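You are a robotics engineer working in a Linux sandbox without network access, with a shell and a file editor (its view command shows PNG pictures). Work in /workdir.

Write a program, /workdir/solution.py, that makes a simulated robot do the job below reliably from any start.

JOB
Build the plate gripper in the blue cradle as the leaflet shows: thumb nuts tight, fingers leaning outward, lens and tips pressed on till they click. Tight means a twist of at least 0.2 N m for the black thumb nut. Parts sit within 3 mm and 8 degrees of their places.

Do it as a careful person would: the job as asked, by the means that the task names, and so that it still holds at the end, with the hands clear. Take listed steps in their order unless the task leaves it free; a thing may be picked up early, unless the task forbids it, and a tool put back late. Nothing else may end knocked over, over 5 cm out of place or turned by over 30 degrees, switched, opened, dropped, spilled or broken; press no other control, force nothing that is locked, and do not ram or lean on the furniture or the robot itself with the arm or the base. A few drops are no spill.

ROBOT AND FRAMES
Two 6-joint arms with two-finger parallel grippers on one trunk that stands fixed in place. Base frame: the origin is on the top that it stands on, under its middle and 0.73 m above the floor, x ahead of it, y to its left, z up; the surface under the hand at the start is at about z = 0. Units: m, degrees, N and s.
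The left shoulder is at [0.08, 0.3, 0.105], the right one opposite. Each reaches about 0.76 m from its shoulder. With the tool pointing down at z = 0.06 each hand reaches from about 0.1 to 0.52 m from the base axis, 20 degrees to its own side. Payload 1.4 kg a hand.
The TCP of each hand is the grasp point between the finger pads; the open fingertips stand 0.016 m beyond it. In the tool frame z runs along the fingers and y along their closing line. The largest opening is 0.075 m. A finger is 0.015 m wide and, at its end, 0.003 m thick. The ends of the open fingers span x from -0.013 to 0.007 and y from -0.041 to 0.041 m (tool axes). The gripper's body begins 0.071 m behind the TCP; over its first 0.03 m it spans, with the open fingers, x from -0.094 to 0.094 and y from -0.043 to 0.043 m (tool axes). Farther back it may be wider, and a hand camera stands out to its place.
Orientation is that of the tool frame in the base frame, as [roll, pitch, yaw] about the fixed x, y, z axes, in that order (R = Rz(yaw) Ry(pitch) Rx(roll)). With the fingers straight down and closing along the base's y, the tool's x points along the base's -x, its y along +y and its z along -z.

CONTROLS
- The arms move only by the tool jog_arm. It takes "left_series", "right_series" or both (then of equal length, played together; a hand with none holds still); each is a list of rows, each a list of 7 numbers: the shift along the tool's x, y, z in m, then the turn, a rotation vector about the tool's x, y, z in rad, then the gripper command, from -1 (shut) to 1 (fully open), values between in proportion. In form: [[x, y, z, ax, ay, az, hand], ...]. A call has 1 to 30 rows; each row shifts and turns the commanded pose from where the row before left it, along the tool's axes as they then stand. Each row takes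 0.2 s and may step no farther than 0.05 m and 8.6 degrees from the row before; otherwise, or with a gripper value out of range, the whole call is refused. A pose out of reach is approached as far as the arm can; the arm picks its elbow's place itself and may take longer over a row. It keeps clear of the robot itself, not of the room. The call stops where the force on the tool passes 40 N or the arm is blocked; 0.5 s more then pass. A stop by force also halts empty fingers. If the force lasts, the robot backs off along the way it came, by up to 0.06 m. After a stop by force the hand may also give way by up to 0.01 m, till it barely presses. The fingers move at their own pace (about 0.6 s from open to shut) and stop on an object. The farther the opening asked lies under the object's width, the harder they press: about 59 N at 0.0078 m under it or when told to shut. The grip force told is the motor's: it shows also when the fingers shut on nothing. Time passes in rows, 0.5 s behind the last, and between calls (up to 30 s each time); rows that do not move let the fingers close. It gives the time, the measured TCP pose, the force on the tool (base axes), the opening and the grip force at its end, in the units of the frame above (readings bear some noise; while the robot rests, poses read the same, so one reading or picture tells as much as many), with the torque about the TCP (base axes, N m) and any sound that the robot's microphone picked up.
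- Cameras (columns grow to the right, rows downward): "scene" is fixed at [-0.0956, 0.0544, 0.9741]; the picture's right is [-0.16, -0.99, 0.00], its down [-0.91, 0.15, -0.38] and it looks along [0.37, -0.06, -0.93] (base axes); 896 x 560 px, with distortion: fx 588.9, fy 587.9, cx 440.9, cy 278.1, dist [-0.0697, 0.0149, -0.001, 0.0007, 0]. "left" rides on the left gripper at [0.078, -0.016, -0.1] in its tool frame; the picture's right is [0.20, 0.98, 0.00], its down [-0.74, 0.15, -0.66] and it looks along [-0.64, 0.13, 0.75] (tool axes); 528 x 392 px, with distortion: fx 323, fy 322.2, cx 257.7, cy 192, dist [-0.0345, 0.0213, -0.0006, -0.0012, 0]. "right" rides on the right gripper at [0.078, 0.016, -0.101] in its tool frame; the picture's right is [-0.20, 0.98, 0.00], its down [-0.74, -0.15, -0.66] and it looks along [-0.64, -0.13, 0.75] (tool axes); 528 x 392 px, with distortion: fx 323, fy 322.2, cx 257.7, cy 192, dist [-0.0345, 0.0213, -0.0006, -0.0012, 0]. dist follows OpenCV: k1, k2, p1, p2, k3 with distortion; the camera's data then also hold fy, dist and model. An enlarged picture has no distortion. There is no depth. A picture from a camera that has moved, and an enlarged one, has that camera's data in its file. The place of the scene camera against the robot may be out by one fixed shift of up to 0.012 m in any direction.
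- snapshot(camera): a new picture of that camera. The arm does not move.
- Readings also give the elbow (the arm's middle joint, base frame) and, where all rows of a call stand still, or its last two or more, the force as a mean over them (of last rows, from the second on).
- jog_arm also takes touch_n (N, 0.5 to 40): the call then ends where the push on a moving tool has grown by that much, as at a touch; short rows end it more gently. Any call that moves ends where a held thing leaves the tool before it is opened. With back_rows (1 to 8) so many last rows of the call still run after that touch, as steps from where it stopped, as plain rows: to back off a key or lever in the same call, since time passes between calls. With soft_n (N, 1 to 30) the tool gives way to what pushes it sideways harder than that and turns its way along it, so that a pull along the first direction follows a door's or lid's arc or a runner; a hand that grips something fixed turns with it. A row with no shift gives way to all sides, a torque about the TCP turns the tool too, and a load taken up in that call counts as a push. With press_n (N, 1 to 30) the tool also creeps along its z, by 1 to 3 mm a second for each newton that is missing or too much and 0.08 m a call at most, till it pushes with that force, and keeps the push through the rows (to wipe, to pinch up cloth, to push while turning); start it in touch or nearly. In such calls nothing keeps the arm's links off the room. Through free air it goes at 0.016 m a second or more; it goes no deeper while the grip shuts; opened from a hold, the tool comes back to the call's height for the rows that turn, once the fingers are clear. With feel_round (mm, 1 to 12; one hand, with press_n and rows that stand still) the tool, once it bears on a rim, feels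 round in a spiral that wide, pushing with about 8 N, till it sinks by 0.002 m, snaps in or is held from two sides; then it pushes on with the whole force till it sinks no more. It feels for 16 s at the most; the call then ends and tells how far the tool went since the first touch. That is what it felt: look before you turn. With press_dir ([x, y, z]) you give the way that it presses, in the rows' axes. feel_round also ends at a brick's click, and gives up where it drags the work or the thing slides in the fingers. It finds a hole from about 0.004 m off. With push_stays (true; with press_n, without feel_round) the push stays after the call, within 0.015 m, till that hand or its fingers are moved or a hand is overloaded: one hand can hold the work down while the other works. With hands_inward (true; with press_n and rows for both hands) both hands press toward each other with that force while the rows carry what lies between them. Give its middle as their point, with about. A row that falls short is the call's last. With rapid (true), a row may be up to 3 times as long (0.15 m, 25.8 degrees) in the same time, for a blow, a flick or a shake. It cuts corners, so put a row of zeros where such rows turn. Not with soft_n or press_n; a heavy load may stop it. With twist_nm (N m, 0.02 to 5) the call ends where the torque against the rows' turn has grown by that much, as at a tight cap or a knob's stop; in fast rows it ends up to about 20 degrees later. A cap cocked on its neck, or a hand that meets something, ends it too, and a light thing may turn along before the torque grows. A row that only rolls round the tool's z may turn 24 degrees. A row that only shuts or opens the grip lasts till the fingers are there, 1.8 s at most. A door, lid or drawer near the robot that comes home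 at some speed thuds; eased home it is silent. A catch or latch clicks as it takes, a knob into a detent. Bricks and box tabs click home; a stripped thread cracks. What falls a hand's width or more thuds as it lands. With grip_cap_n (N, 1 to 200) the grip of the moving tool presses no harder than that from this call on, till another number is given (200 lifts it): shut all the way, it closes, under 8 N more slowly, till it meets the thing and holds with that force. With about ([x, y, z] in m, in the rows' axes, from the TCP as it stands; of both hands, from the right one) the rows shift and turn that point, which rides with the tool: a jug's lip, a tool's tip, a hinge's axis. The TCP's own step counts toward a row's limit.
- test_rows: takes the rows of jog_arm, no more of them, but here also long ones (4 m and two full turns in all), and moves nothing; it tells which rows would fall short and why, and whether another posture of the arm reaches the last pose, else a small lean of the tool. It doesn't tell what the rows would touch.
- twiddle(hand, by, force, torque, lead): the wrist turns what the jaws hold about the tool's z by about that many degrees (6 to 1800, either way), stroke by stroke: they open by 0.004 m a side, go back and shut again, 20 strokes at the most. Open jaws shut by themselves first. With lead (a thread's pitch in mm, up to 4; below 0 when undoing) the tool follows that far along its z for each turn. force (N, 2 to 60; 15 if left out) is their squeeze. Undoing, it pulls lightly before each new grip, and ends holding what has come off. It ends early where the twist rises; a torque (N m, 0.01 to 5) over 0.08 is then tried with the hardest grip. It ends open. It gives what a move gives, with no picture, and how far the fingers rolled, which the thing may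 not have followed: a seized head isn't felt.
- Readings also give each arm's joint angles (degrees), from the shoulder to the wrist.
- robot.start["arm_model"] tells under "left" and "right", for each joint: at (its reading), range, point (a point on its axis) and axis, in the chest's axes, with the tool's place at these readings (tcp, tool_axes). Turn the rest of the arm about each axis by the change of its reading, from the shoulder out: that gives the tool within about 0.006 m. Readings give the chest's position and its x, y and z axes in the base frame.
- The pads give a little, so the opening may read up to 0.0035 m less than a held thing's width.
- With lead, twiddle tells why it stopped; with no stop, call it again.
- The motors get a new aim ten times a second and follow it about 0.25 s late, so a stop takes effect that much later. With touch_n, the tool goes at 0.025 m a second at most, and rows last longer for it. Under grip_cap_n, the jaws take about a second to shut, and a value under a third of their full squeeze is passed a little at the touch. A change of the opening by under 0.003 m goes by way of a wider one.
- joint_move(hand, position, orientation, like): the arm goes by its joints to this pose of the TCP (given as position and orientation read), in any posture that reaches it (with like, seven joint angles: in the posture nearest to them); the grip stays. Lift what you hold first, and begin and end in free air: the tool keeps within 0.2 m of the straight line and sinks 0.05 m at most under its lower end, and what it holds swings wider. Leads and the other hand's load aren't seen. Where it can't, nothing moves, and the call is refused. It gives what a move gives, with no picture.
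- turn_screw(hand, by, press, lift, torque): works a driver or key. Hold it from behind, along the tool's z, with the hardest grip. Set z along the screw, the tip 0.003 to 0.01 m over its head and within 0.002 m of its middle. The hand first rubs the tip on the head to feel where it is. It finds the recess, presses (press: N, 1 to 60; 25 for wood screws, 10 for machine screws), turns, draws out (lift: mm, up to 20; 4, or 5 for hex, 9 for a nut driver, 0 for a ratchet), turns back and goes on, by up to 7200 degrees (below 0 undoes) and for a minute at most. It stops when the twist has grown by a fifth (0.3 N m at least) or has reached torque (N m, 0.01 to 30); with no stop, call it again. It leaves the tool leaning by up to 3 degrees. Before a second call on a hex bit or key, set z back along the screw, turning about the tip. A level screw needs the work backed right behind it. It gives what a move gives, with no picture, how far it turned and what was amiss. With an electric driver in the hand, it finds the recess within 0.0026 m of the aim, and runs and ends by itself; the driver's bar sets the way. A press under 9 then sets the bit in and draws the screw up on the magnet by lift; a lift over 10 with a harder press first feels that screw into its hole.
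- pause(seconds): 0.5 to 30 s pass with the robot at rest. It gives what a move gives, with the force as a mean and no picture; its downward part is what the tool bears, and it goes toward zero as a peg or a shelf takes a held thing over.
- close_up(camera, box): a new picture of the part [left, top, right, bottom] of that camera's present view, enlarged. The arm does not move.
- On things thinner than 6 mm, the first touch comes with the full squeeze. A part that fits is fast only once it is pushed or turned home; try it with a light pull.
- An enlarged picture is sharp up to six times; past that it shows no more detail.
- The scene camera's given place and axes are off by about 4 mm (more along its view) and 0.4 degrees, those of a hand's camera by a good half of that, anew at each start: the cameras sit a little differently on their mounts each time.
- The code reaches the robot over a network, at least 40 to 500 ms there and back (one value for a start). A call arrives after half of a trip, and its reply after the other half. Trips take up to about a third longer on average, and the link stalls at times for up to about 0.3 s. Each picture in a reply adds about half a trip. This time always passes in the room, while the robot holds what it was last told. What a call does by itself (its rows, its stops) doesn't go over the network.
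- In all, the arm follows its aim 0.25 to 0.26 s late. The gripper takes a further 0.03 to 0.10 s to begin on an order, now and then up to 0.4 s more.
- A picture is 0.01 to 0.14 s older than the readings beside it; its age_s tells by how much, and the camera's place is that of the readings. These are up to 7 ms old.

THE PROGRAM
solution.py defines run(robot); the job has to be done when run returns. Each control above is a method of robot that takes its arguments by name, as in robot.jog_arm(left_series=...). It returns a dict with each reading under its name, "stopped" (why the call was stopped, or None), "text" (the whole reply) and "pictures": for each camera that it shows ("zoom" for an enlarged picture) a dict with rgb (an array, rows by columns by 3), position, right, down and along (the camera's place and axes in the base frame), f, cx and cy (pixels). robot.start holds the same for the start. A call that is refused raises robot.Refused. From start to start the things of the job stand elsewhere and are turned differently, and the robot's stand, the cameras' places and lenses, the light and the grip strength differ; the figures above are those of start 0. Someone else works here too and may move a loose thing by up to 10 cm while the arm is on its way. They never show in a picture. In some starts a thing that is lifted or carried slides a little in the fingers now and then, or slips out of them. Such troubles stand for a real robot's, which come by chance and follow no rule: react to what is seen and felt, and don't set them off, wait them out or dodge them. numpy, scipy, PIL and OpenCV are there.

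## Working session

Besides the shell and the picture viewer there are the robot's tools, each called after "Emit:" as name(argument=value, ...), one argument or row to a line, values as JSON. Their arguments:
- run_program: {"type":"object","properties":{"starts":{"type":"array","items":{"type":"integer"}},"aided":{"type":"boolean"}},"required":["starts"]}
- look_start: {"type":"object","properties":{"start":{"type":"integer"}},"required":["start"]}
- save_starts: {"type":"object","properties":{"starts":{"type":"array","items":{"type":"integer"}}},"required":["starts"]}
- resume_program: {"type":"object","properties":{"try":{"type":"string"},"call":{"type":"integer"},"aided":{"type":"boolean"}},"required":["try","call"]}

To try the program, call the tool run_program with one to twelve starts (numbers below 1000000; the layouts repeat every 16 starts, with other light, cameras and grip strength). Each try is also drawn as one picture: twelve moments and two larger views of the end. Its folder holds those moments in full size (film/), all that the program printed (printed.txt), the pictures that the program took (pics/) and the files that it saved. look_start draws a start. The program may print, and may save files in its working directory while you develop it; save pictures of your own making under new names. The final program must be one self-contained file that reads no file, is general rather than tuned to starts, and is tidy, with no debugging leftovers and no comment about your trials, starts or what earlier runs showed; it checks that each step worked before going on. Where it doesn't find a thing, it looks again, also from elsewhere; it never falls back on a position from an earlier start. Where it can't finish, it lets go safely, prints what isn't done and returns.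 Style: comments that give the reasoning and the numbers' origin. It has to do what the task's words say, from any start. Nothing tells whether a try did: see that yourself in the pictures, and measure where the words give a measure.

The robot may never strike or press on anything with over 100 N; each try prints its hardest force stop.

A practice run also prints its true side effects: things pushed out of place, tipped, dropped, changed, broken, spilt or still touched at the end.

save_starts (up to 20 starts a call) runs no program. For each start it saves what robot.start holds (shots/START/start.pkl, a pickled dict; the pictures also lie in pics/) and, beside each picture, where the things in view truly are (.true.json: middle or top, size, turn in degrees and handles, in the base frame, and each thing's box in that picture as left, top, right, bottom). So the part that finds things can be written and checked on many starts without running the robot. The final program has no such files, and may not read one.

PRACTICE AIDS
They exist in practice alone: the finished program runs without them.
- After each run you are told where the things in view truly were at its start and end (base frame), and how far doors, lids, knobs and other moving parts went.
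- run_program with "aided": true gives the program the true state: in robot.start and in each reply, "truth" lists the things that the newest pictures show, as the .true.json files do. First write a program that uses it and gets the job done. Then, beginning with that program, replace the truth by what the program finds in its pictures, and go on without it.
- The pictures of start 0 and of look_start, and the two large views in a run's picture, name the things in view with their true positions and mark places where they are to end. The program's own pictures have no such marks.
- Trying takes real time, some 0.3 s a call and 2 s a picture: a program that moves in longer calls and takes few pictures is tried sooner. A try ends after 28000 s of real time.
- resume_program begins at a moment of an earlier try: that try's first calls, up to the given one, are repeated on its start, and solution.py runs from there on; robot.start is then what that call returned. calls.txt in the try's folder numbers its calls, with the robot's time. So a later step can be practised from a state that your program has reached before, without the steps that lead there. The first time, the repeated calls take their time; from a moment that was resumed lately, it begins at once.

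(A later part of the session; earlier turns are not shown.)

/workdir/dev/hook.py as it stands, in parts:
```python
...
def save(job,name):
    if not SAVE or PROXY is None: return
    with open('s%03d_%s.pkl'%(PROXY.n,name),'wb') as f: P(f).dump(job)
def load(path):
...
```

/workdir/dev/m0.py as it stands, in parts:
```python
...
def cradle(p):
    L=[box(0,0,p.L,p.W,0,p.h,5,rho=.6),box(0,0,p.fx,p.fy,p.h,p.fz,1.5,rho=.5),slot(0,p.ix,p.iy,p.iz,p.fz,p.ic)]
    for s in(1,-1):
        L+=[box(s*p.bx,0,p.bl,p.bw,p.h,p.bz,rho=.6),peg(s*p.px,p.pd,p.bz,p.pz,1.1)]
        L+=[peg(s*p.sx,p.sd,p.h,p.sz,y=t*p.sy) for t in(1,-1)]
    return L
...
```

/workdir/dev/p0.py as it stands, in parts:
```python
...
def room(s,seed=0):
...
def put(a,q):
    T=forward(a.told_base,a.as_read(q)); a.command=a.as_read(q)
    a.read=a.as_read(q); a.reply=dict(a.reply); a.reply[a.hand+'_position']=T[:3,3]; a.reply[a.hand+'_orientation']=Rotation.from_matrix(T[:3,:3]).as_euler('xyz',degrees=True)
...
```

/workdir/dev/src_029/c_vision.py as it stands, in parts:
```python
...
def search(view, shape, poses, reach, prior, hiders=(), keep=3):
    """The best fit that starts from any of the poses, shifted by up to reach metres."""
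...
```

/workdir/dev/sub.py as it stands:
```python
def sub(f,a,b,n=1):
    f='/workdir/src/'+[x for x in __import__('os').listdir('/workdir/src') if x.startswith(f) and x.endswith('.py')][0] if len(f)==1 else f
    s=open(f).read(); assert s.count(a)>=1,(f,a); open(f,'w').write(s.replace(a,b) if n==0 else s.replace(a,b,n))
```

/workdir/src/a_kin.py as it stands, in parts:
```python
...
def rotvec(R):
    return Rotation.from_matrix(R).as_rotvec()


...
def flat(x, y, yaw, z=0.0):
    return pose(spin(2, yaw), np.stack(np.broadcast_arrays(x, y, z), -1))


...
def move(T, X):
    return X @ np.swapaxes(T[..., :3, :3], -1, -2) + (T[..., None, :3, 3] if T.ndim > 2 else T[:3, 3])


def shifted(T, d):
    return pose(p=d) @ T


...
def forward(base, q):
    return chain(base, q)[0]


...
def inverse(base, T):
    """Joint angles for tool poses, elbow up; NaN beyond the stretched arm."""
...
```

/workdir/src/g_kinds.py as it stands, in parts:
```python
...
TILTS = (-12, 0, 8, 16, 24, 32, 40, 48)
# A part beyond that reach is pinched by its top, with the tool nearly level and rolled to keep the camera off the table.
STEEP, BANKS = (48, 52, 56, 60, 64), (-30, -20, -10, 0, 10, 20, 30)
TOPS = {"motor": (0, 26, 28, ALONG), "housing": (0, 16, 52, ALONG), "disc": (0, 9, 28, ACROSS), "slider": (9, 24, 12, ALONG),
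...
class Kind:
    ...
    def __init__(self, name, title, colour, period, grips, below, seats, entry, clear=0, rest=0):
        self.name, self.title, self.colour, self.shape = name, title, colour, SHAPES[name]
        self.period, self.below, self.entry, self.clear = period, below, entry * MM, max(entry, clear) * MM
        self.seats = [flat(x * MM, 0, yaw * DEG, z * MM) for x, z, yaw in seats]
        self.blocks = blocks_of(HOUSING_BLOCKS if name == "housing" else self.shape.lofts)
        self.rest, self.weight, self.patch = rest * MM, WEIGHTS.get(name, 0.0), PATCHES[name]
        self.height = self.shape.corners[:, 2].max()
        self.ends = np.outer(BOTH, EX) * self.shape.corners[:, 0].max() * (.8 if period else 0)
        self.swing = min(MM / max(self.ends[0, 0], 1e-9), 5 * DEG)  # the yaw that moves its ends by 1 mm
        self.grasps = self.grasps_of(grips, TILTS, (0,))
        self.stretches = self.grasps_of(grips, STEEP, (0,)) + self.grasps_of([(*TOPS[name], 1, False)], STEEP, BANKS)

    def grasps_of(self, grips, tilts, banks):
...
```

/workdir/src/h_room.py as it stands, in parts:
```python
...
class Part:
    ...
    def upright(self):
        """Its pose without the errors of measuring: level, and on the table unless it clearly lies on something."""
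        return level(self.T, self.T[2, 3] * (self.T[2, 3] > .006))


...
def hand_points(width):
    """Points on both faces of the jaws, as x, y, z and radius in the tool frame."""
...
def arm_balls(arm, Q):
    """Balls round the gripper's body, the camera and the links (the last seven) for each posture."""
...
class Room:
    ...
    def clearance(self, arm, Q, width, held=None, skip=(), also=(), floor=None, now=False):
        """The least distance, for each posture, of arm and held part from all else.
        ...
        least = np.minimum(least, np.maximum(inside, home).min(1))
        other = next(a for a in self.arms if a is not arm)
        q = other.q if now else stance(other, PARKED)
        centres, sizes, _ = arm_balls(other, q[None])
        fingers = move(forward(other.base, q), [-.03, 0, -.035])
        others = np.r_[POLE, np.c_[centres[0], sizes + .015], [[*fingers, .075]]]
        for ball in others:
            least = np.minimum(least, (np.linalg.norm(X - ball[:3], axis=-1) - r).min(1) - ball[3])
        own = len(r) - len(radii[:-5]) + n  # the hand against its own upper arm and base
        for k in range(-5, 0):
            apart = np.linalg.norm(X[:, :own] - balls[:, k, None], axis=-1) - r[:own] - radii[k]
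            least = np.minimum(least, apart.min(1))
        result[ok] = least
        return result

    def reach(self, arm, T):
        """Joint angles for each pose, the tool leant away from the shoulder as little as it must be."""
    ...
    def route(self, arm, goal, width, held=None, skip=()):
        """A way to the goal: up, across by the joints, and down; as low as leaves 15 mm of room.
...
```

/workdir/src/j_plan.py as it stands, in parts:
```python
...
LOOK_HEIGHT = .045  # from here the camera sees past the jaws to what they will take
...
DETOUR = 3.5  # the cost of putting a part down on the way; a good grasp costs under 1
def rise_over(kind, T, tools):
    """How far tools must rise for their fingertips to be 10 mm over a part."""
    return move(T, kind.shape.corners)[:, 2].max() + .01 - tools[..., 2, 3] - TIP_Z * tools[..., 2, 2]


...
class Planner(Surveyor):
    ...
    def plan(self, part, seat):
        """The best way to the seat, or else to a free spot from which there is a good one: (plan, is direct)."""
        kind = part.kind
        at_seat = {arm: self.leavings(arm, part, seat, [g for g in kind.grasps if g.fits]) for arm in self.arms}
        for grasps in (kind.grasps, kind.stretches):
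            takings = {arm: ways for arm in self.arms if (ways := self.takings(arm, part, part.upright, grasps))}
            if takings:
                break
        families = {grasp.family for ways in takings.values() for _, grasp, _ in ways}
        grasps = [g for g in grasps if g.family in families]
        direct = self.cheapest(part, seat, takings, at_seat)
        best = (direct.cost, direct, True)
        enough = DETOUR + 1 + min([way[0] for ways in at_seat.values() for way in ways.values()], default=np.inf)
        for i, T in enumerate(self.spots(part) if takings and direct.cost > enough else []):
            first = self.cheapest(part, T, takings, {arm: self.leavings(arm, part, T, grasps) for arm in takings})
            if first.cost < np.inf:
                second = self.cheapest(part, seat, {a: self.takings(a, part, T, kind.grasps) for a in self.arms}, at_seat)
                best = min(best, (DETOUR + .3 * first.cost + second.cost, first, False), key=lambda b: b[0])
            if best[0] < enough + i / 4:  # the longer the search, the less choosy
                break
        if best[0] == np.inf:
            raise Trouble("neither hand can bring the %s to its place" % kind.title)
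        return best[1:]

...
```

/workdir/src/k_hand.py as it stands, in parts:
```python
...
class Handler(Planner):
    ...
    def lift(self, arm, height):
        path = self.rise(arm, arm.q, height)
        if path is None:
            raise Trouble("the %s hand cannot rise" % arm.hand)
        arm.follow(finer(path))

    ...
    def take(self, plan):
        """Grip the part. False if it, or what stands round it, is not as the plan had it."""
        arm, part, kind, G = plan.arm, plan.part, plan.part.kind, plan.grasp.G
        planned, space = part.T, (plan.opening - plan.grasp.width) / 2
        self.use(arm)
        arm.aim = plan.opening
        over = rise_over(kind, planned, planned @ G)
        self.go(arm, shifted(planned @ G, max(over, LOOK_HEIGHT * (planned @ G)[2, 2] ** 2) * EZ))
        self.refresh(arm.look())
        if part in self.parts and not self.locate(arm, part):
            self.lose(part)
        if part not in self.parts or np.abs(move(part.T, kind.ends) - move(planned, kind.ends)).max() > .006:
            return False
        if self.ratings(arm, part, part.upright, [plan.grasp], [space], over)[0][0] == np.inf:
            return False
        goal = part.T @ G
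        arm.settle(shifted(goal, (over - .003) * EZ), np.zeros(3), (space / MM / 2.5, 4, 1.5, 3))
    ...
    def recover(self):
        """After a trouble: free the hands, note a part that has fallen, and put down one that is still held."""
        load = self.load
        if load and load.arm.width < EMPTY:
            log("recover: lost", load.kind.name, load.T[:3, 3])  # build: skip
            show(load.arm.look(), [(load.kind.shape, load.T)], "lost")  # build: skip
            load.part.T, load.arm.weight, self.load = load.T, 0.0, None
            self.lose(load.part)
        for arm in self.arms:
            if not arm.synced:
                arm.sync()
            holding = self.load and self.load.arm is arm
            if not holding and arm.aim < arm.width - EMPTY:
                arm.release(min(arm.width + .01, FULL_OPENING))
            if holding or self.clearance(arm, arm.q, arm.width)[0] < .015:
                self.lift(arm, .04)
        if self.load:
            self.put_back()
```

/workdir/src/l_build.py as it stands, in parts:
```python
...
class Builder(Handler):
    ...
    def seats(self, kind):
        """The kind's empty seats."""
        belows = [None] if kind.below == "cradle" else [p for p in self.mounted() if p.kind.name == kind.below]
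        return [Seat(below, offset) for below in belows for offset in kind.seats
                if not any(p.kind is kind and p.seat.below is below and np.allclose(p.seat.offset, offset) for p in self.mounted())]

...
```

```bash
cd /workdir/dev; cat > q4c.py <<'E'
from p0 import *
job=room(4,0)
kind=KINDS['disc']; part=[p for p in job.parts if p.kind is kind][0]
for n in ('motor','housing'):
    p=[p for p in job.parts if p.kind.name==n][0]; p.T=job.cradle@KINDS[n].seats[0]; p.seat=(None,0)
arm=job.arms[0]
for tilt in (-32,-24,-12,0,12):
    gr=kind.grasps_of([(0,1.8,32,ANY,0,True)],[tilt],(0,))
    tools=part.upright@np.array([g.G for g in gr])
    Q=inverse(arm.base,tools)
    for q,g in zip(Q,gr):
        if np.isnan(q).any() or abs(q[5])>114*DEG or abs(q[0])>100*DEG: continue
        balls,radii,n=arm_balls(arm,q[None]); b=balls[0]
        D=np.linalg.norm(b[:n,None]-b[None,-5:],axis=2)-radii[:n,None]-radii[None,-5:]
        fine=move(forward(arm.base,q),hand_points(.046)[:,:3]); F=np.linalg.norm(fine[:,None]-b[None,-5:],axis=2)-radii[None,-5:]
        i=np.unravel_index(D.argmin(),D.shape)
        print(tilt,(q/DEG).round(),'own',i[0],i[1],(D.min()*1e3).round(),'fine',(F.min()*1e3).round(),'all',(job.clearance(arm,q,.046,skip=[part],floor=0)*1e3).round())
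E
python q4c.py; python -c "
from PIL import Image
im=Image.open('/workdir/shots/4/pics/000_scene.png'); im.crop((100,200,450,520)).resize((1050,960),Image.LANCZOS).save('/workdir/pics/a.png')"
```

```text
-32 [-83. -10. 155.  64. -16.  26.] own 6 3 -28.0 fine -19.0 all [-28.]
-32 [-70.  -6. 152.  64. -14.  24.] own 6 3 -15.0 fine -13.0 all [-15.]
-32 [-59.  -2. 148.  64. -12.  21.] own 13 2 -11.0 fine -5.0 all [-11.]
-32 [-48.   1. 146.  64. -10.  17.] own 13 2 -18.0 fine 1.0 all [-18.]
-32 [-38.   3. 143.  65.  -8.  13.] own 13 2 -24.0 fine 7.0 all [-24.]
-32 [-28.   5. 141.  65.  -5.   9.] own 13 2 -26.0 fine 12.0 all [-26.]
-32 [-18.   6. 140.  66.  -3.   4.] own 13 2 -25.0 fine 18.0 all [-25.]
-32 [ -8.   6. 140.  66.   0.  -0.] own 13 2 -19.0 fine 23.0 all [-19.]
-32 [  2.   6. 140.  66.   3.  -4.] own 13 2 -11.0 fine 18.0 all [-11.]
-32 [ 12.   5. 141.  65.   5.  -9.] own 13 2 -3.0 fine 12.0 all [-3.]
-32 [ 22.   3. 143.  65.   8. -13.] own 13 2 6.0 fine 7.0 all [0.]
-32 [ 32.   1. 146.  64.  10. -17.] own 8 3 10.0 fine 1.0 all [1.]
-32 [ 43.  -2. 148.  64.  12. -21.] own 8 3 -2.0 fine -5.0 all [-5.]
-32 [ 54.  -6. 152.  64.  14. -24.] own 8 3 -15.0 fine -13.0 all [-15.]
-32 [ 67. -11. 155.  64.  16. -26.] own 8 3 -28.0 fine -19.0 all [-28.]
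-32 [ 80. -15. 158.  65.  16. -28.] own 8 3 -38.0 fine -29.0 all [-38.]
-32 [ 96. -21. 161.  68.  16. -27.] own 8 3 -43.0 fine -39.0 all [-43.]
-32 [-96. -15. 158.  65. -16.  28.] own 6 3 -38.0 fine -29.0 all [-38.]
-24 [-78. -22. 156.  66. -14.  33.] own 6 3 -36.0 fine -19.0 all [-36.]
-24 [-66. -17. 154.  64. -12.  29.] own 6 3 -25.0 fine -15.0 all [-25.]
-24 [-56. -13. 151.  64. -11.  25.] own 6 3 -13.0 fine -10.0 all [-13.]
-24 [-46. -10. 148.  63.  -9.  20.] own 13 2 -13.0 fine -0.0 all [-13.]
-24 [-36.  -7. 146.  64.  -7.  15.] own 13 2 -22.0 fine 6.0 all [-22.]
-24 [-27.  -5. 145.  64.  -5.  10.] own 13 2 -29.0 fine 12.0 all [-29.]
-24 [-17.  -4. 144.  64.  -2.   5.] own 13 2 -29.0 fine 18.0 all [-29.]
-24 [ -8.  -4. 144.  64.   0.  -0.] own 13 2 -23.0 fine 24.0 all [-23.]
-24 [  1.  -4. 144.  64.   2.  -5.] own 13 2 -14.0 fine 18.0 all [-14.]
-24 [ 11.  -5. 145.  64.   5. -10.] own 13 2 -3.0 fine 12.0 all [-3.]
-24 [ 20.  -7. 146.  64.   7. -15.] own 12 3 2.0 fine 6.0 all [2.]
-24 [ 30. -10. 148.  63.   9. -20.] own 8 3 -2.0 fine -0.0 all [-2.]
-24 [ 40. -13. 151.  64.  11. -25.] own 8 3 -13.0 fine -10.0 all [-13.]
-24 [ 50. -17. 154.  64.  12. -29.] own 8 3 -25.0 fine -15.0 all [-25.]
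-24 [ 62. -22. 156.  66.  14. -33.] own 8 3 -36.0 fine -19.0 all [-36.]
-24 [ 74. -28. 159.  68.  14. -35.] own 8 3 -44.0 fine -28.0 all [-44.]
-24 [ 89. -34. 162.  72.  14. -35.] own 8 3 -42.0 fine -40.0 all [-42.]
-24 [-90. -28. 159.  68. -14.  35.] own 6 3 -44.0 fine -28.0 all [-44.]
-12 [-66. -38. 158.  69.  -9.  46.] own 6 3 -43.0 fine -18.0 all [-43.]
-12 [-57. -33. 156.  66.  -8.  40.] own 6 3 -37.0 fine -16.0 all [-37.]
-12 [-49. -29. 154.  65.  -7.  34.] own 6 3 -29.0 fine -17.0 all [-29.]
-12 [-40. -25. 152.  63.  -6.  27.] own 6 3 -19.0 fine -10.0 all [-19.]
-12 [-32. -22. 151.  63.  -4.  20.] own 13 2 -15.0 fine 1.0 all [-15.]
-12 [-24. -21. 150.  62.  -3.  14.] own 13 2 -25.0 fine 7.0 all [-25.]
-12 [-16. -19. 149.  62.  -1.   7.] own 13 2 -29.0 fine 14.0 all [-29.]
-12 [ -8. -19. 149.  62.   0.  -0.] own 13 2 -24.0 fine 20.0 all [-24.]
-12 [  0. -19. 149.  62.   1.  -7.] own 12 3 -20.0 fine 14.0 all [-20.]
-12 [  8. -21. 150.  62.   3. -14.] own 12 3 -15.0 fine 7.0 all [-15.]
-12 [ 16. -22. 151.  63.   4. -20.] own 8 3 -10.0 fine 1.0 all [-10.]
-12 [ 24. -25. 152.  63.   6. -27.] own 8 3 -19.0 fine -10.0 all [-19.]
-12 [ 33. -29. 154.  65.   7. -34.] own 8 3 -29.0 fine -17.0 all [-29.]
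-12 [ 41. -33. 156.  66.   8. -40.] own 8 3 -37.0 fine -16.0 all [-37.]
-12 [ 50. -38. 158.  69.   9. -46.] own 8 3 -43.0 fine -18.0 all [-43.]
-12 [ 59. -44. 159.  72.  10. -52.] own 5 3 -42.0 fine -25.0 all [-42.]
-12 [ 70. -51. 161.  77.  10. -57.] own 5 3 -53.0 fine -36.0 all [-53.]
-12 [ 82. -59. 162.  83.  10. -59.] own 9 3 -57.0 fine -39.0 all [-57.]
-12 [-98. -59. 162.  83. -10.  59.] own 9 3 -57.0 fine -39.0 all [-57.]
-12 [-86. -51. 161.  77. -10.  57.] own 3 3 -53.0 fine -36.0 all [-53.]
-12 [-75. -44. 159.  72. -10.  52.] own 3 3 -41.0 fine -25.0 all [-41.]
0 [-45. -50. 158.  72.  -0.  68.] own 6 3 -40.0 fine -17.0 all [-40.]
0 [-41. -46. 157.  69.  -0.  57.] own 6 3 -43.0 fine -16.0 all [-43.]
0 [-36. -43. 156.  67.  -0.  47.] own 6 3 -41.0 fine -16.0 all [-41.]
0 [-31. -40. 155.  65.  -0.  37.] own 6 3 -35.0 fine -14.0 all [-35.]
0 [-25. -38. 155.  64.  -0.  28.] own 6 3 -28.0 fine -7.0 all [-28.]
0 [-20. -37. 154.  63.  -0.  18.] own 12 3 -21.0 fine -3.0 all [-21.]
0 [-14. -36. 154.  62.  -0.   9.] own 12 3 -32.0 fine 3.0 all [-32.]
0 [ -8. -36. 154.  62.  -0.  -0.] own 12 3 -37.0 fine 10.0 all [-37.]
0 [ -2. -36. 154.  62.  -0.  -9.] own 12 3 -32.0 fine 3.0 all [-32.]
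0 [  4. -37. 154.  63.  -0. -18.] own 12 3 -21.0 fine -3.0 all [-21.]
0 [  9. -38. 155.  64.  -0. -28.] own 8 3 -28.0 fine -7.0 all [-28.]
0 [ 15. -40. 155.  65.  -0. -37.] own 8 3 -35.0 fine -14.0 all [-35.]
0 [ 20. -43. 156.  67.  -0. -47.] own 8 3 -41.0 fine -16.0 all [-41.]
0 [ 25. -46. 157.  69.  -0. -57.] own 8 3 -43.0 fine -16.0 all [-43.]
0 [ 29. -50. 158.  72.  -0. -68.] own 8 3 -40.0 fine -17.0 all [-40.]
0 [ 31. -54. 159.  75.  -0. -81.] own 5 3 -54.0 fine -24.0 all [-54.]
0 [ 32. -58. 159.  79.  -0. -95.] own 5 3 -62.0 fine -32.0 all [-62.]
0 [-48. -58. 159.  79.  -0.  95.] own 3 3 -62.0 fine -32.0 all [-62.]
0 [-47. -54. 159.  75.  -0.  81.] own 3 3 -54.0 fine -24.0 all [-54.]
12 [-13. -50. 156.  76.  12. 100.] own 3 3 -46.0 fine -22.0 all [-46.]
12 [-13. -51. 157.  74.  12.  84.] own 6 3 -42.0 fine -20.0 all [-42.]
12 [-13. -52. 157.  71.  11.  69.] own 6 3 -48.0 fine -18.0 all [-48.]
12 [-12. -53. 157.  69.  10.  55.] own 6 3 -49.0 fine -18.0 all [-49.]
12 [-12. -53. 157.  67.   8.  41.] own 6 3 -45.0 fine -12.0 all [-45.]
12 [-11. -54. 157.  66.   6.  27.] own 6 3 -37.0 fine -9.0 all [-37.]
12 [ -9. -54. 157.  65.   3.  13.] own 11 3 -37.0 fine -4.0 all [-37.]
12 [ -8. -54. 157.  65.  -0.  -0.] own 11 3 -41.0 fine 2.0 all [-41.]
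12 [ -7. -54. 157.  65.  -3. -13.] own 11 3 -37.0 fine -4.0 all [-37.]
12 [ -6. -54. 157.  66.  -6. -27.] own 8 3 -37.0 fine -9.0 all [-37.]
12 [ -4. -53. 157.  67.  -8. -41.] own 8 3 -45.0 fine -12.0 all [-45.]
12 [ -4. -53. 157.  69. -10. -55.] own 8 3 -49.0 fine -18.0 all [-49.]
12 [ -3. -52. 157.  71. -11. -70.] own 8 3 -48.0 fine -18.0 all [-48.]
12 [ -3. -51. 157.  74. -12. -85.] own 8 3 -42.0 fine -20.0 all [-42.]
12 [  -3.  -50.  156.   76.  -12. -100.] own 5 3 -46.0 fine -22.0 all [-46.]
```

View /workdir/pics/a.png

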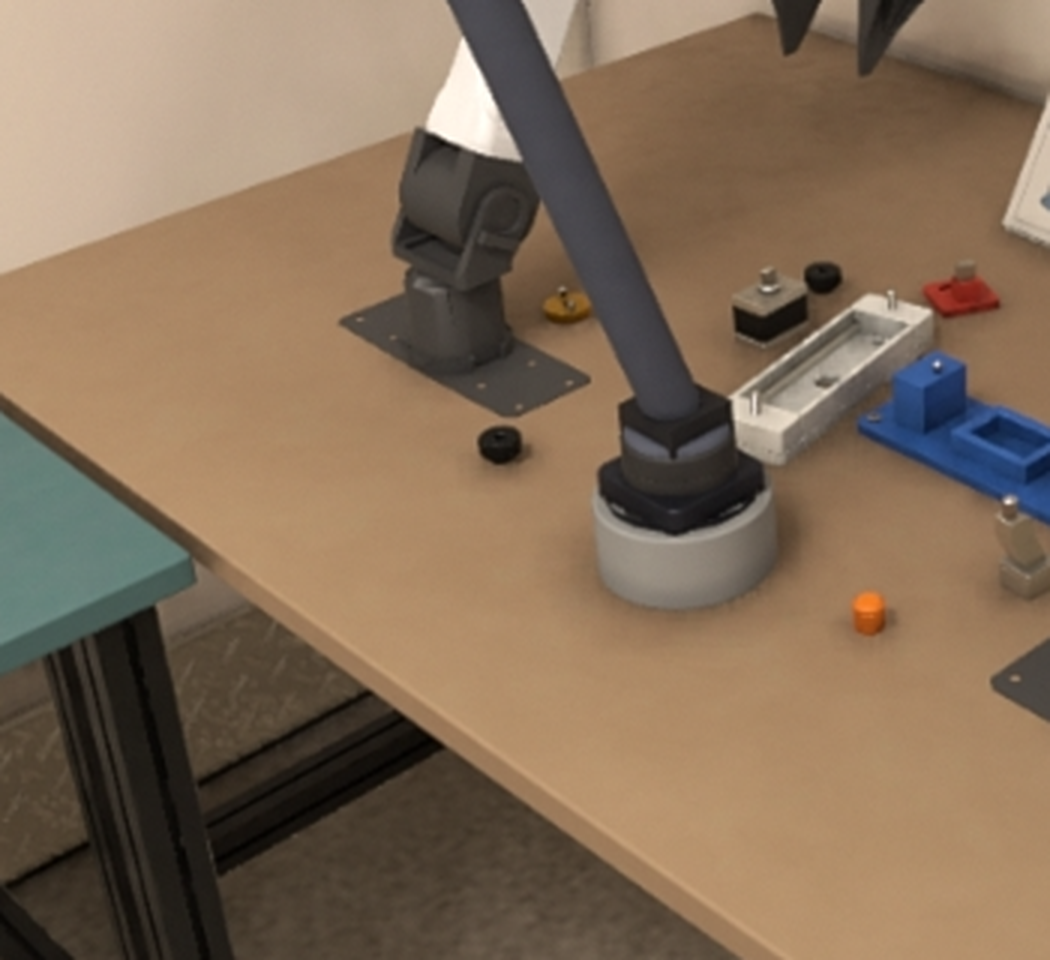

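```bash
cd /workdir; cat > solution.py <<'E'
import sys; sys.path[:0]=['/workdir/src','/workdir/dev']
from l_build import *
import pickle
def run(robot):
    arm=Arm(robot,'left'); kind=KINDS['disc']; out=[]
    T0=forward(arm.base,arm.read)
    for x in (.135,.15):
      for tilt in (-32,-20,-12,0):
        gr=kind.grasps_of([(0,1.8,32,ANY,0,True)],[tilt],(0,))
        tools=flat(x,.3,0.)@np.array([g.G for g in gr]); Q=inverse(arm.base,tools)
        for q in Q:
            if np.isnan(q).any() or abs(q[5])>70*DEG or abs(q[0])>65*DEG: continue
            T=forward(arm.base,np.linspace(arm.read,q,25))
            rows=[np.r_[d[:3,3],rotvec(d[:3,:3])].round(8).tolist()+[.23] for d in inv(T[:-1])@T[1:]]
            r=robot.test_rows(left_series=rows)
            balls,radii,n=arm_balls(arm,q[None]); b=balls[0]
            D=np.linalg.norm(b[:n,None]-b[None,-5:],axis=2)-radii[:n,None]-radii[None,-5:]
            fine=move(forward(arm.base,q),hand_points(.046)[:,:3]); F=np.linalg.norm(fine[:,None]-b[None,-5:],axis=2)-radii[None,-5:]
            i=np.unravel_index(D.argmin(),D.shape)
            out.append((x,tilt,(q/DEG).round(),int(i[0]),int(i[1]),round(D.min()*1e3),round(F.min()*1e3),r['text']))
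    pickle.dump(out,open('out.pkl','wb')); print(len(out)); print(out[0][-1][:600])
E
```

```text
(no output)
```

Emit:
run_program(
  starts=[4],
)

```text
start 4: the program ran to its end; ended at 7 s after 118 calls; force stops 0; side effects: none; picture: runs/031_start4/film.png
truly, at the start (base frame, m): drive motor middle [0.213, 0.162, 0.025], turned -176.0 degrees; gripper housing middle [0.184, 0.077, 0.02], turned -167.0 degrees; crank disc middle [0.141, 0.289, 0.008], turned -113.0 degrees; gripper cover middle [0.264, -0.307, 0.014], turned 147.0 degrees; jaw slider middle [0.358, -0.061, 0.017], turned 152.0 degrees; gripper finger middle [0.274, -0.125, 0.032], turned 43.0 degrees; jaw slider middle [0.333, 0.099, 0.017], turned -115.0 degrees; gripper finger middle [0.104, -0.159, 0.032], turned 176.0 degrees; black thumb nut middle [0.282, 0.183, 0.008], turned 17.0 degrees; finger tip middle [0.414, -0.347, 0.009], turned 68.0 degrees; black thumb nut middle [-0.004, 0.167, 0.008], turned -159.0 degrees; finger tip middle [0.023, -0.121, 0.009], turned -161.0 degrees; leaflet middle [0.525, -0.06, 0.133], turned -92.0 degrees; solvent bottle middle [0.345, -0.69, 0.036], turned -90.0 degrees; level probe middle [0.305, -0.69, 0.03], turned -90.0 degrees; teach pin middle [0.265, -0.69, 0.03], turned -90.0 degrees
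truly, at the end (base frame, m): drive motor middle [0.213, 0.162, 0.025], turned -176.0 degrees; gripper housing middle [0.184, 0.077, 0.02], turned -167.0 degrees; crank disc middle [0.141, 0.289, 0.008], turned -113.0 degrees; gripper cover middle [0.264, -0.307, 0.014], turned 147.0 degrees; jaw slider middle [0.358, -0.061, 0.017], turned 152.0 degrees; gripper finger middle [0.274, -0.125, 0.032], turned 43.0 degrees; jaw slider middle [0.333, 0.099, 0.017], turned -115.0 degrees; gripper finger middle [0.104, -0.159, 0.032], turned 176.0 degrees; black thumb nut middle [0.282, 0.183, 0.008], turned 17.0 degrees; finger tip middle [0.414, -0.347, 0.009], turned 68.0 degrees; black thumb nut middle [-0.004, 0.167, 0.008], turned -159.0 degrees; finger tip middle [0.023, -0.121, 0.009], turned -161.0 degrees; leaflet middle [0.525, -0.06, 0.133], turned -92.0 degrees; solvent bottle middle [0.345, -0.69, 0.036], turned -90.0 degrees; level probe middle [0.305, -0.69, 0.03], turned -90.0 degrees; teach pin middle [0.265, -0.69, 0.03], turned -90.0 degrees
118
left hand would fall short: row 23, 24 (row 23: the arm would meet the robot's body; short by 0.013 m and 1.0 degrees; no clear posture reaches the last pose from here; it does with the tool turned by [0.0, 15.0, 0.0] degrees about the base axes)
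```

```bash
cd /workdir; python -c "
import pickle,re
for o in pickle.load(open('runs/031_start4/out.pkl','rb')):
    t=o[-1]; m=re.search(r'short by [0-9.]+',t); print(o[0],o[1],o[2].astype(int)[[0,1,5]],o[3:7],m.group(0) if m else 'OK', 'body' if 'body' in t else t[:0])
"
```

```text
0.135 -32 [0 8 0] (13, 2, -14, 30) short by 0.013 body
0.135 -32 [ 9  7 -5] (13, 2, -7, 24) short by 0.013 body
0.135 -32 [19  6 -9] (13, 2, 2, 19) OK 
0.135 -32 [ 29   4 -14] (13, 2, 11, 14) OK 
0.135 -32 [ 39   2 -18] (8, 3, 16, 9) short by 0.007 body
0.135 -32 [ 49  -1 -23] (8, 3, 3, 1) short by 0.006 body
0.135 -32 [ 60  -5 -26] (8, 3, -10, -8) short by 0.009 body
0.135 -32 [-60  -5  26] (6, 3, -10, -8) short by 0.012 body
0.135 -32 [-49  -1  23] (13, 2, -5, 1) short by 0.01 body
0.135 -32 [-39   2  18] (13, 2, -12, 9) short by 0.005 body
0.135 -32 [-29   4  14] (13, 2, -18, 14) short by 0.011 body
0.135 -32 [-19   6   9] (13, 2, -21, 19) short by 0.007 body
0.135 -32 [-9  7  5] (13, 2, -20, 24) short by 0.006 body
0.135 -20 [ 0 -7  0] (13, 2, -21, 31) short by 0.009 body
0.135 -20 [ 9 -7 -6] (13, 2, -10, 25) short by 0.008 body
0.135 -20 [ 17  -8 -12] (12, 3, 1, 19) short by 0.007 body
0.135 -20 [ 26 -10 -18] (12, 3, 4, 12) OK 
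0.135 -20 [ 35 -13 -24] (8, 3, -1, 0) short by 0.01 body
0.135 -20 [ 44 -17 -30] (8, 3, -12, -10) short by 0.013 body
0.135 -20 [ 53 -21 -35] (8, 3, -24, -14) short by 0.007 body
0.135 -20 [ 63 -27 -40] (8, 3, -33, -13) short by 0.011 body
0.135 -20 [-63 -27  40] (6, 3, -33, -13) short by 0.011 body
0.135 -20 [-53 -21  35] (6, 3, -24, -14) short by 0.007 body
0.135 -20 [-44 -17  30] (6, 3, -12, -10) short by 0.012 body
0.135 -20 [-35 -13  24] (13, 2, -5, 0) short by 0.006 body
0.135 -20 [-26 -10  18] (13, 2, -16, 12) short by 0.004 body
0.135 -20 [-17  -8  12] (13, 2, -24, 19) short by 0.012 body
0.135 -20 [-9 -7  6] (13, 2, -26, 25) short by 0.013 body
0.135 -12 [  0 -17   0] (13, 3, -22, 27) short by 0.009 body
0.135 -12 [  8 -17  -7] (12, 3, -15, 20) short by 0.006 body
0.135 -12 [ 15 -18 -14] (12, 3, -10, 14) short by 0.003 body
0.135 -12 [ 23 -20 -22] (8, 3, -3, 4) short by 0.006 body
0.135 -12 [ 31 -23 -29] (8, 3, -12, -7) short by 0.01 body
0.135 -12 [ 38 -27 -36] (8, 3, -22, -15) short by 0.014 body
0.135 -12 [ 46 -31 -43] (8, 3, -31, -15) short by 0.005 body
0.135 -12 [ 54 -37 -51] (8, 3, -36, -12) short by 0.007 body
0.135 -12 [ 62 -44 -58] (5, 3, -39, -20) short by 0.006 body
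0.135 -12 [-62 -44  58] (3, 3, -39, -20) short by 0.005 body
0.135 -12 [-54 -37  51] (6, 3, -36, -12) short by 0.006 body
0.135 -12 [-46 -31  43] (6, 3, -31, -15) short by 0.006 body
0.135 -12 [-38 -27  36] (6, 3, -22, -15) short by 0.003 body
0.135 -12 [-31 -23  29] (6, 3, -12, -7) short by 0.011 body
0.135 -12 [-23 -20  22] (13, 2, -10, 4) short by 0.013 body
0.135 -12 [-15 -18  14] (13, 2, -22, 14) short by 0.013 body
0.135 -12 [ -8 -17   7] (13, 2, -26, 20) short by 0.013 body
0.135 0 [  0 -33   0] (12, 3, -37, 16) short by 0.013 body
0.135 0 [  5 -33 -10] (12, 3, -32, 9) short by 0.009 body
0.135 0 [ 11 -34 -19] (12, 3, -20, 3) short by 0.013 body
0.135 0 [ 16 -36 -29] (8, 3, -21, -4) short by 0.014 body
0.135 0 [ 21 -38 -39] (8, 3, -28, -13) short by 0.004 body
0.135 0 [ 26 -41 -49] (8, 3, -34, -16) short by 0.007 body
0.135 0 [ 30 -44 -60] (8, 3, -36, -16) short by 0.005 body
0.135 0 [-30 -44  60] (6, 3, -36, -16) short by 0.004 body
0.135 0 [-26 -41  49] (6, 3, -34, -16) short by 0.007 body
0.135 0 [-21 -38  39] (6, 3, -28, -13) short by 0.004 body
0.135 0 [-16 -36  29] (6, 3, -21, -4) short by 0.012 body
0.135 0 [-11 -34  19] (12, 3, -20, 3) short by 0.013 body
0.135 0 [ -5 -33  10] (12, 3, -32, 9) short by 0.005 body
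0.15 -32 [ 0 10  0] (13, 2, -4, 43) short by 0.009 body
0.15 -32 [ 9 10 -5] (13, 2, 3, 37) OK 
0.15 -32 [ 18   9 -11] (13, 2, 12, 31) OK 
0.15 -32 [ 27   7 -16] (13, 2, 21, 27) OK 
0.15 -32 [ 36   4 -21] (8, 3, 28, 22) OK 
0.15 -32 [ 45   1 -26] (8, 3, 14, 9) OK 
0.15 -32 [ 55  -4 -31] (8, 3, 0, -1) short by 0.006 body
0.15 -32 [-55  -4  31] (6, 3, 0, -1) short by 0.009 body
0.15 -32 [-45   1  26] (13, 2, 6, 9) short by 0.011 body
0.15 -32 [-36   4  21] (13, 2, -1, 22) short by 0.013 body
0.15 -32 [-27   7  16] (13, 2, -8, 27) short by 0.01 body
0.15 -32 [-18   9  11] (13, 2, -10, 31) short by 0.005 body
0.15 -32 [-9 10  5] (13, 2, -9, 37) short by 0.003 body
0.15 -20 [ 0 -3  0] (13, 2, -13, 45) short by 0.008 body
0.15 -20 [ 8 -4 -7] (13, 2, -3, 39) short by 0.003 body
0.15 -20 [ 16  -5 -13] (13, 2, 10, 32) OK 
0.15 -20 [ 24  -7 -20] (12, 3, 17, 22) OK 
0.15 -20 [ 32 -10 -27] (8, 3, 11, 9) OK 
0.15 -20 [ 40 -14 -34] (8, 3, 0, -2) short by 0.005 body
0.15 -20 [ 48 -19 -40] (8, 3, -11, -7) short by 0.011 body
0.15 -20 [ 56 -25 -47] (8, 3, -21, -5) short by 0.011 body
0.15 -20 [ 65 -33 -53] (8, 3, -27, -14) short by 0.006 body
0.15 -20 [-65 -33  53] (6, 3, -27, -14) short by 0.006 body
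0.15 -20 [-56 -25  47] (6, 3, -21, -5) short by 0.011 body
0.15 -20 [-48 -19  40] (6, 3, -11, -7) short by 0.011 body
0.15 -20 [-40 -14  34] (6, 3, 0, -2) short by 0.008 body
0.15 -20 [-32 -10  27] (13, 2, 5, 9) short by 0.011 body
0.15 -20 [-24  -7  20] (13, 2, -7, 22) short by 0.004 body
0.15 -20 [-16  -5  13] (13, 2, -16, 32) short by 0.013 body
0.15 -20 [-8 -4  7] (13, 2, -18, 39) short by 0.013 body
0.15 -12 [  0 -13   0] (13, 3, -21, 40) short by 0.011 body
0.15 -12 [  7 -13  -8] (13, 3, -10, 33) short by 0.014 body
0.15 -12 [ 14 -15 -16] (12, 3, 1, 26) OK 
0.15 -12 [ 21 -17 -24] (12, 3, 8, 13) OK 
0.15 -12 [ 28 -20 -32] (8, 3, 1, 1) short by 0.011 body
0.15 -12 [ 34 -23 -40] (8, 3, -9, -7) short by 0.005 body
0.15 -12 [ 41 -28 -49] (8, 3, -17, -9) short by 0.007 body
0.15 -12 [ 47 -34 -57] (8, 3, -23, -8) short by 0.009 body
0.15 -12 [ 53 -41 -67] (5, 3, -31, -11) short by 0.008 body
0.15 -12 [-53 -41  67] (3, 3, -31, -11) short by 0.007 body
0.15 -12 [-47 -34  57] (6, 3, -23, -8) short by 0.009 body
0.15 -12 [-41 -28  49] (6, 3, -17, -9) short by 0.007 body
0.15 -12 [-34 -23  40] (6, 3, -9, -7) short by 0.005 body
0.15 -12 [-28 -20  32] (6, 3, 1, 1) short by 0.011 body
0.15 -12 [-21 -17  24] (13, 3, -7, 13) short by 0.012 body
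0.15 -12 [-14 -15  16] (13, 3, -19, 26) short by 0.003 body
0.15 -12 [ -7 -13   8] (13, 3, -25, 33) short by 0.005 body
0.15 0 [  0 -29   0] (13, 3, -32, 28) short by 0.006 body
0.15 0 [  5 -29 -10] (12, 3, -25, 21) short by 0.009 body
0.15 0 [ 10 -30 -20] (12, 3, -14, 15) short by 0.013 body
0.15 0 [ 14 -31 -31] (8, 3, -7, 3) short by 0.013 body
0.15 0 [ 18 -33 -42] (8, 3, -14, -7) short by 0.004 body
0.15 0 [ 22 -36 -53] (8, 3, -19, -11) short by 0.006 body
0.15 0 [ 26 -39 -64] (8, 3, -22, -10) short by 0.005 body
0.15 0 [-26 -39  64] (6, 3, -22, -10) short by 0.005 body
0.15 0 [-22 -36  53] (6, 3, -19, -11) short by 0.007 body
0.15 0 [-18 -33  42] (6, 3, -14, -7) short by 0.007 body
0.15 0 [-14 -31  31] (6, 3, -7, 3) short by 0.013 body
0.15 0 [-10 -30  20] (13, 3, -23, 15) short by 0.007 body
0.15 0 [ -5 -29  10] (13, 3, -35, 21) short by 0.011 body
```

```bash
cd /workdir/dev; cat sub.py; cat > e1.py <<'E'
from sub import sub
sub('g','''# A part beyond that reach is pinched by its top, with the tool nearly level and rolled to keep the camera off the table.
STEEP, BANKS = (48, 52, 56, 60, 64), (-30, -20, -10, 0, 10, 20, 30)''',
'''# Close by the arm's base the tool leans outward, to keep the camera off the shoulder. Beyond the ordinary
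# reach a part is pinched by its top, with the tool nearly level and rolled to keep the camera off the table.
OUTWARD, STEEP, BANKS = (-20, -26, -32), (48, 52, 56, 60, 64), (-30, -20, -10, 0, 10, 20, 30)''')
sub('g','''        self.stretches = self.grasps_of(grips, STEEP, (0,)) + self.grasps_of([(*TOPS[name], 1, False)], STEEP, BANKS)
''','''        self.stretches = self.grasps_of(grips, OUTWARD + STEEP[1:], (0,))
        self.stretches += self.grasps_of([(*TOPS[name], 1, False)], STEEP, BANKS)
''')
sub('j','''        for grasps in (kind.grasps, kind.stretches):
            takings = {arm: ways for arm in self.arms if (ways := self.takings(arm, part, part.upright, grasps))}
            if takings:
                break
''','''        for grasps in (kind.grasps, kind.grasps + kind.stretches):
            takings = {arm: ways for arm in self.arms if (ways := self.takings(arm, part, part.upright, grasps))}
            if any(cost < DETOUR for ways in takings.values() for cost, _, _ in ways):
                break
''')
sub('h','''        own = len(r) - len(radii[:-5]) + n  # the hand against its own upper arm and base
        for k in range(-5, 0):
            apart = np.linalg.norm(X[:, :own] - balls[:, k, None], axis=-1) - r[:own] - radii[k]
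            least = np.minimum(least, apart.min(1))
''','''        # The robot keeps the hand off its own upper arm and base, and goes by its readings in that.
        read = Q[ok] - arm.errors[0]
        balls = arm_balls(arm, read)[0]
        X = np.concatenate([move(forward(arm.base, read), local[::3]), balls[:, :n]], 1)
        for k in range(-5, 0):
            apart = np.linalg.norm(X - balls[:, k, None], axis=-1) - r[:X.shape[1]] - radii[k]
            least = np.minimum(least, apart.min(1) - .002)
''')
sub('k','''        self.go(arm, shifted(planned @ G, max(over, LOOK_HEIGHT * (planned @ G)[2, 2] ** 2) * EZ))
''','''        heights = np.linspace(max(over, LOOK_HEIGHT * (planned @ G)[2, 2] ** 2), over, 4)
        hovers = shifted(planned @ G, np.outer(heights, EZ))
        free = self.clearance(arm, self.reach(arm, hovers), plan.opening) > .003
        self.go(arm, hovers[np.argmax(np.r_[free[:-1], True])])
''')
sub('k','''                self.lift(arm, .04)
        if self.load:''','''                with contextlib.suppress(Trouble):  # as far as it goes
                    self.lift(arm, .04)
        if self.load:''')
E
python e1.py; cat > q4.py <<'E'
from p0 import *
for seed in range(10):
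    job=room(4,seed)
    kind=KINDS['disc']; part=[p for p in job.parts if p.kind is kind][0]
    for n in ('motor','housing'):
        p=[p for p in job.parts if p.kind.name==n][0]; p.T=job.cradle@KINDS[n].seats[0]; p.seat=(None,0)
    motor=[p for p in job.parts if p.kind.name=='motor'][0]
    seat=motor.T@kind.seats[0]; t0=time.time()
    try: pl,d=job.plan(part,seat)
    except Trouble as e: print(seed,job.arms[0].errors[0]/DEG,job.arms[0].errors[4]*1e3,e); continue
    arm=pl.arm; tool=part.T@pl.grasp.G; over=rise_over(kind,part.T,tool)
    hov=shifted(tool,np.outer([.04,over,0],EZ)); Q=job.reach(arm,hov)
    c=job.clearance(arm,Q,pl.opening,skip=[part])*1e3
    def chk(path,**k): return (job.clearance(arm,path,pl.opening,now=True,**k).min()*1e3).round(1),len(path)
    try: a=chk(job.route(arm,Q[1],pl.opening))
    except Trouble: a='NOWAY'
    put(arm,Q[2]); H=inv(pl.grasp.G)
    try: b=chk(job.route(arm,job.reach(arm,shifted(pl.target,.02*EZ)@pl.grasp.G)[0],.032,(kind,H),[part]),held=(kind,H),skip=[part])
    except Trouble: b='NOWAY'
    print(seed,'%.1fs'%(time.time()-t0),arm.hand,pl.grasp.family,d,round(pl.cost,1),(Q[2]/DEG).round(),c.round(1),a,b)
E
python q4.py
```

```text
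def sub(f,a,b,n=1):
    f='/workdir/src/'+[x for x in __import__('os').listdir('/workdir/src') if x.startswith(f) and x.endswith('.py')][0] if len(f)==1 else f
    s=open(f).read(); assert s.count(a)>=1,(f,a); open(f,'w').write(s.replace(a,b) if n==0 else s.replace(a,b,n))
0 8.5s left (0, 1.8, 32, 0, -26, 150) False 2.2 [ 21.  -4. 146.  64.   7. -15.] [6.7 7.6 1.8] (np.float64(7.6), 8) (np.float64(7.7), 21)
1 7.4s left (0, 1.8, 32, 0, -12, 135) False 1.2 [  7. -12. 145.  58.   3. -15.] [6.7 3.3 1. ] (np.float64(3.3), 17) (np.float64(2.5), 14)
2 7.6s left (0, 1.8, 32, 0, -12, 150) False 0.8 [ 14. -15. 148.  58.   5. -23.] [-0.2  5.2  1.8] (np.float64(5.2), 8) (np.float64(6.3), 17)
3 8.1s left (0, 1.8, 32, 0, -20, 150) False 1.5 [ 15.  -7. 144.  62.   7. -21.] [2.2 6.4 1.8] (np.float64(6.4), 8) (np.float64(7.0), 17)
4 12.7s left (0, 1.8, 32, 0, -26, 165) False 3.2 [ 31.  -9. 148.  65.   9. -19.] [-6.7  2.4  1.8] (np.float64(2.4), 8) (np.float64(0.4), 25)
5 9.1s left (0, 1.8, 32, 0, -32, 165) False 3.8 [ 34.  -3. 147.  66.   9. -16.] [-1.4  5.3  1.8] (np.float64(5.3), 8) (np.float64(1.7), 33)
6 6.8s left (0, 1.8, 32, 0, -12, 135) False 0.7 [  4. -12. 145.  59.   4. -18.] [7.7 7.6 1.8] (np.float64(7.6), 8) (np.float64(2.6), 14)
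7 6.5s left (0, 1.8, 32, 0, -12, 135) False 1.1 [  7. -14. 146.  60.   3. -15.] [7.  4.1 1.1] (np.float64(4.1), 17) (np.float64(3.9), 17)
8 11.2s left (0, 1.8, 32, 0, -32, 165) False 3.2 [ 35.  -2. 147.  66.   9. -14.] [1.7 6.4 1.8] (np.float64(6.4), 8) (np.float64(0.9), 32)
9 7.4s left (0, 1.8, 32, 0, -20, 150) False 1.7 [ 17. -11. 147.  64.   7. -19.] [-0.6  6.2  1.8] (np.float64(6.2), 8) (np.float64(6.9), 18)
```

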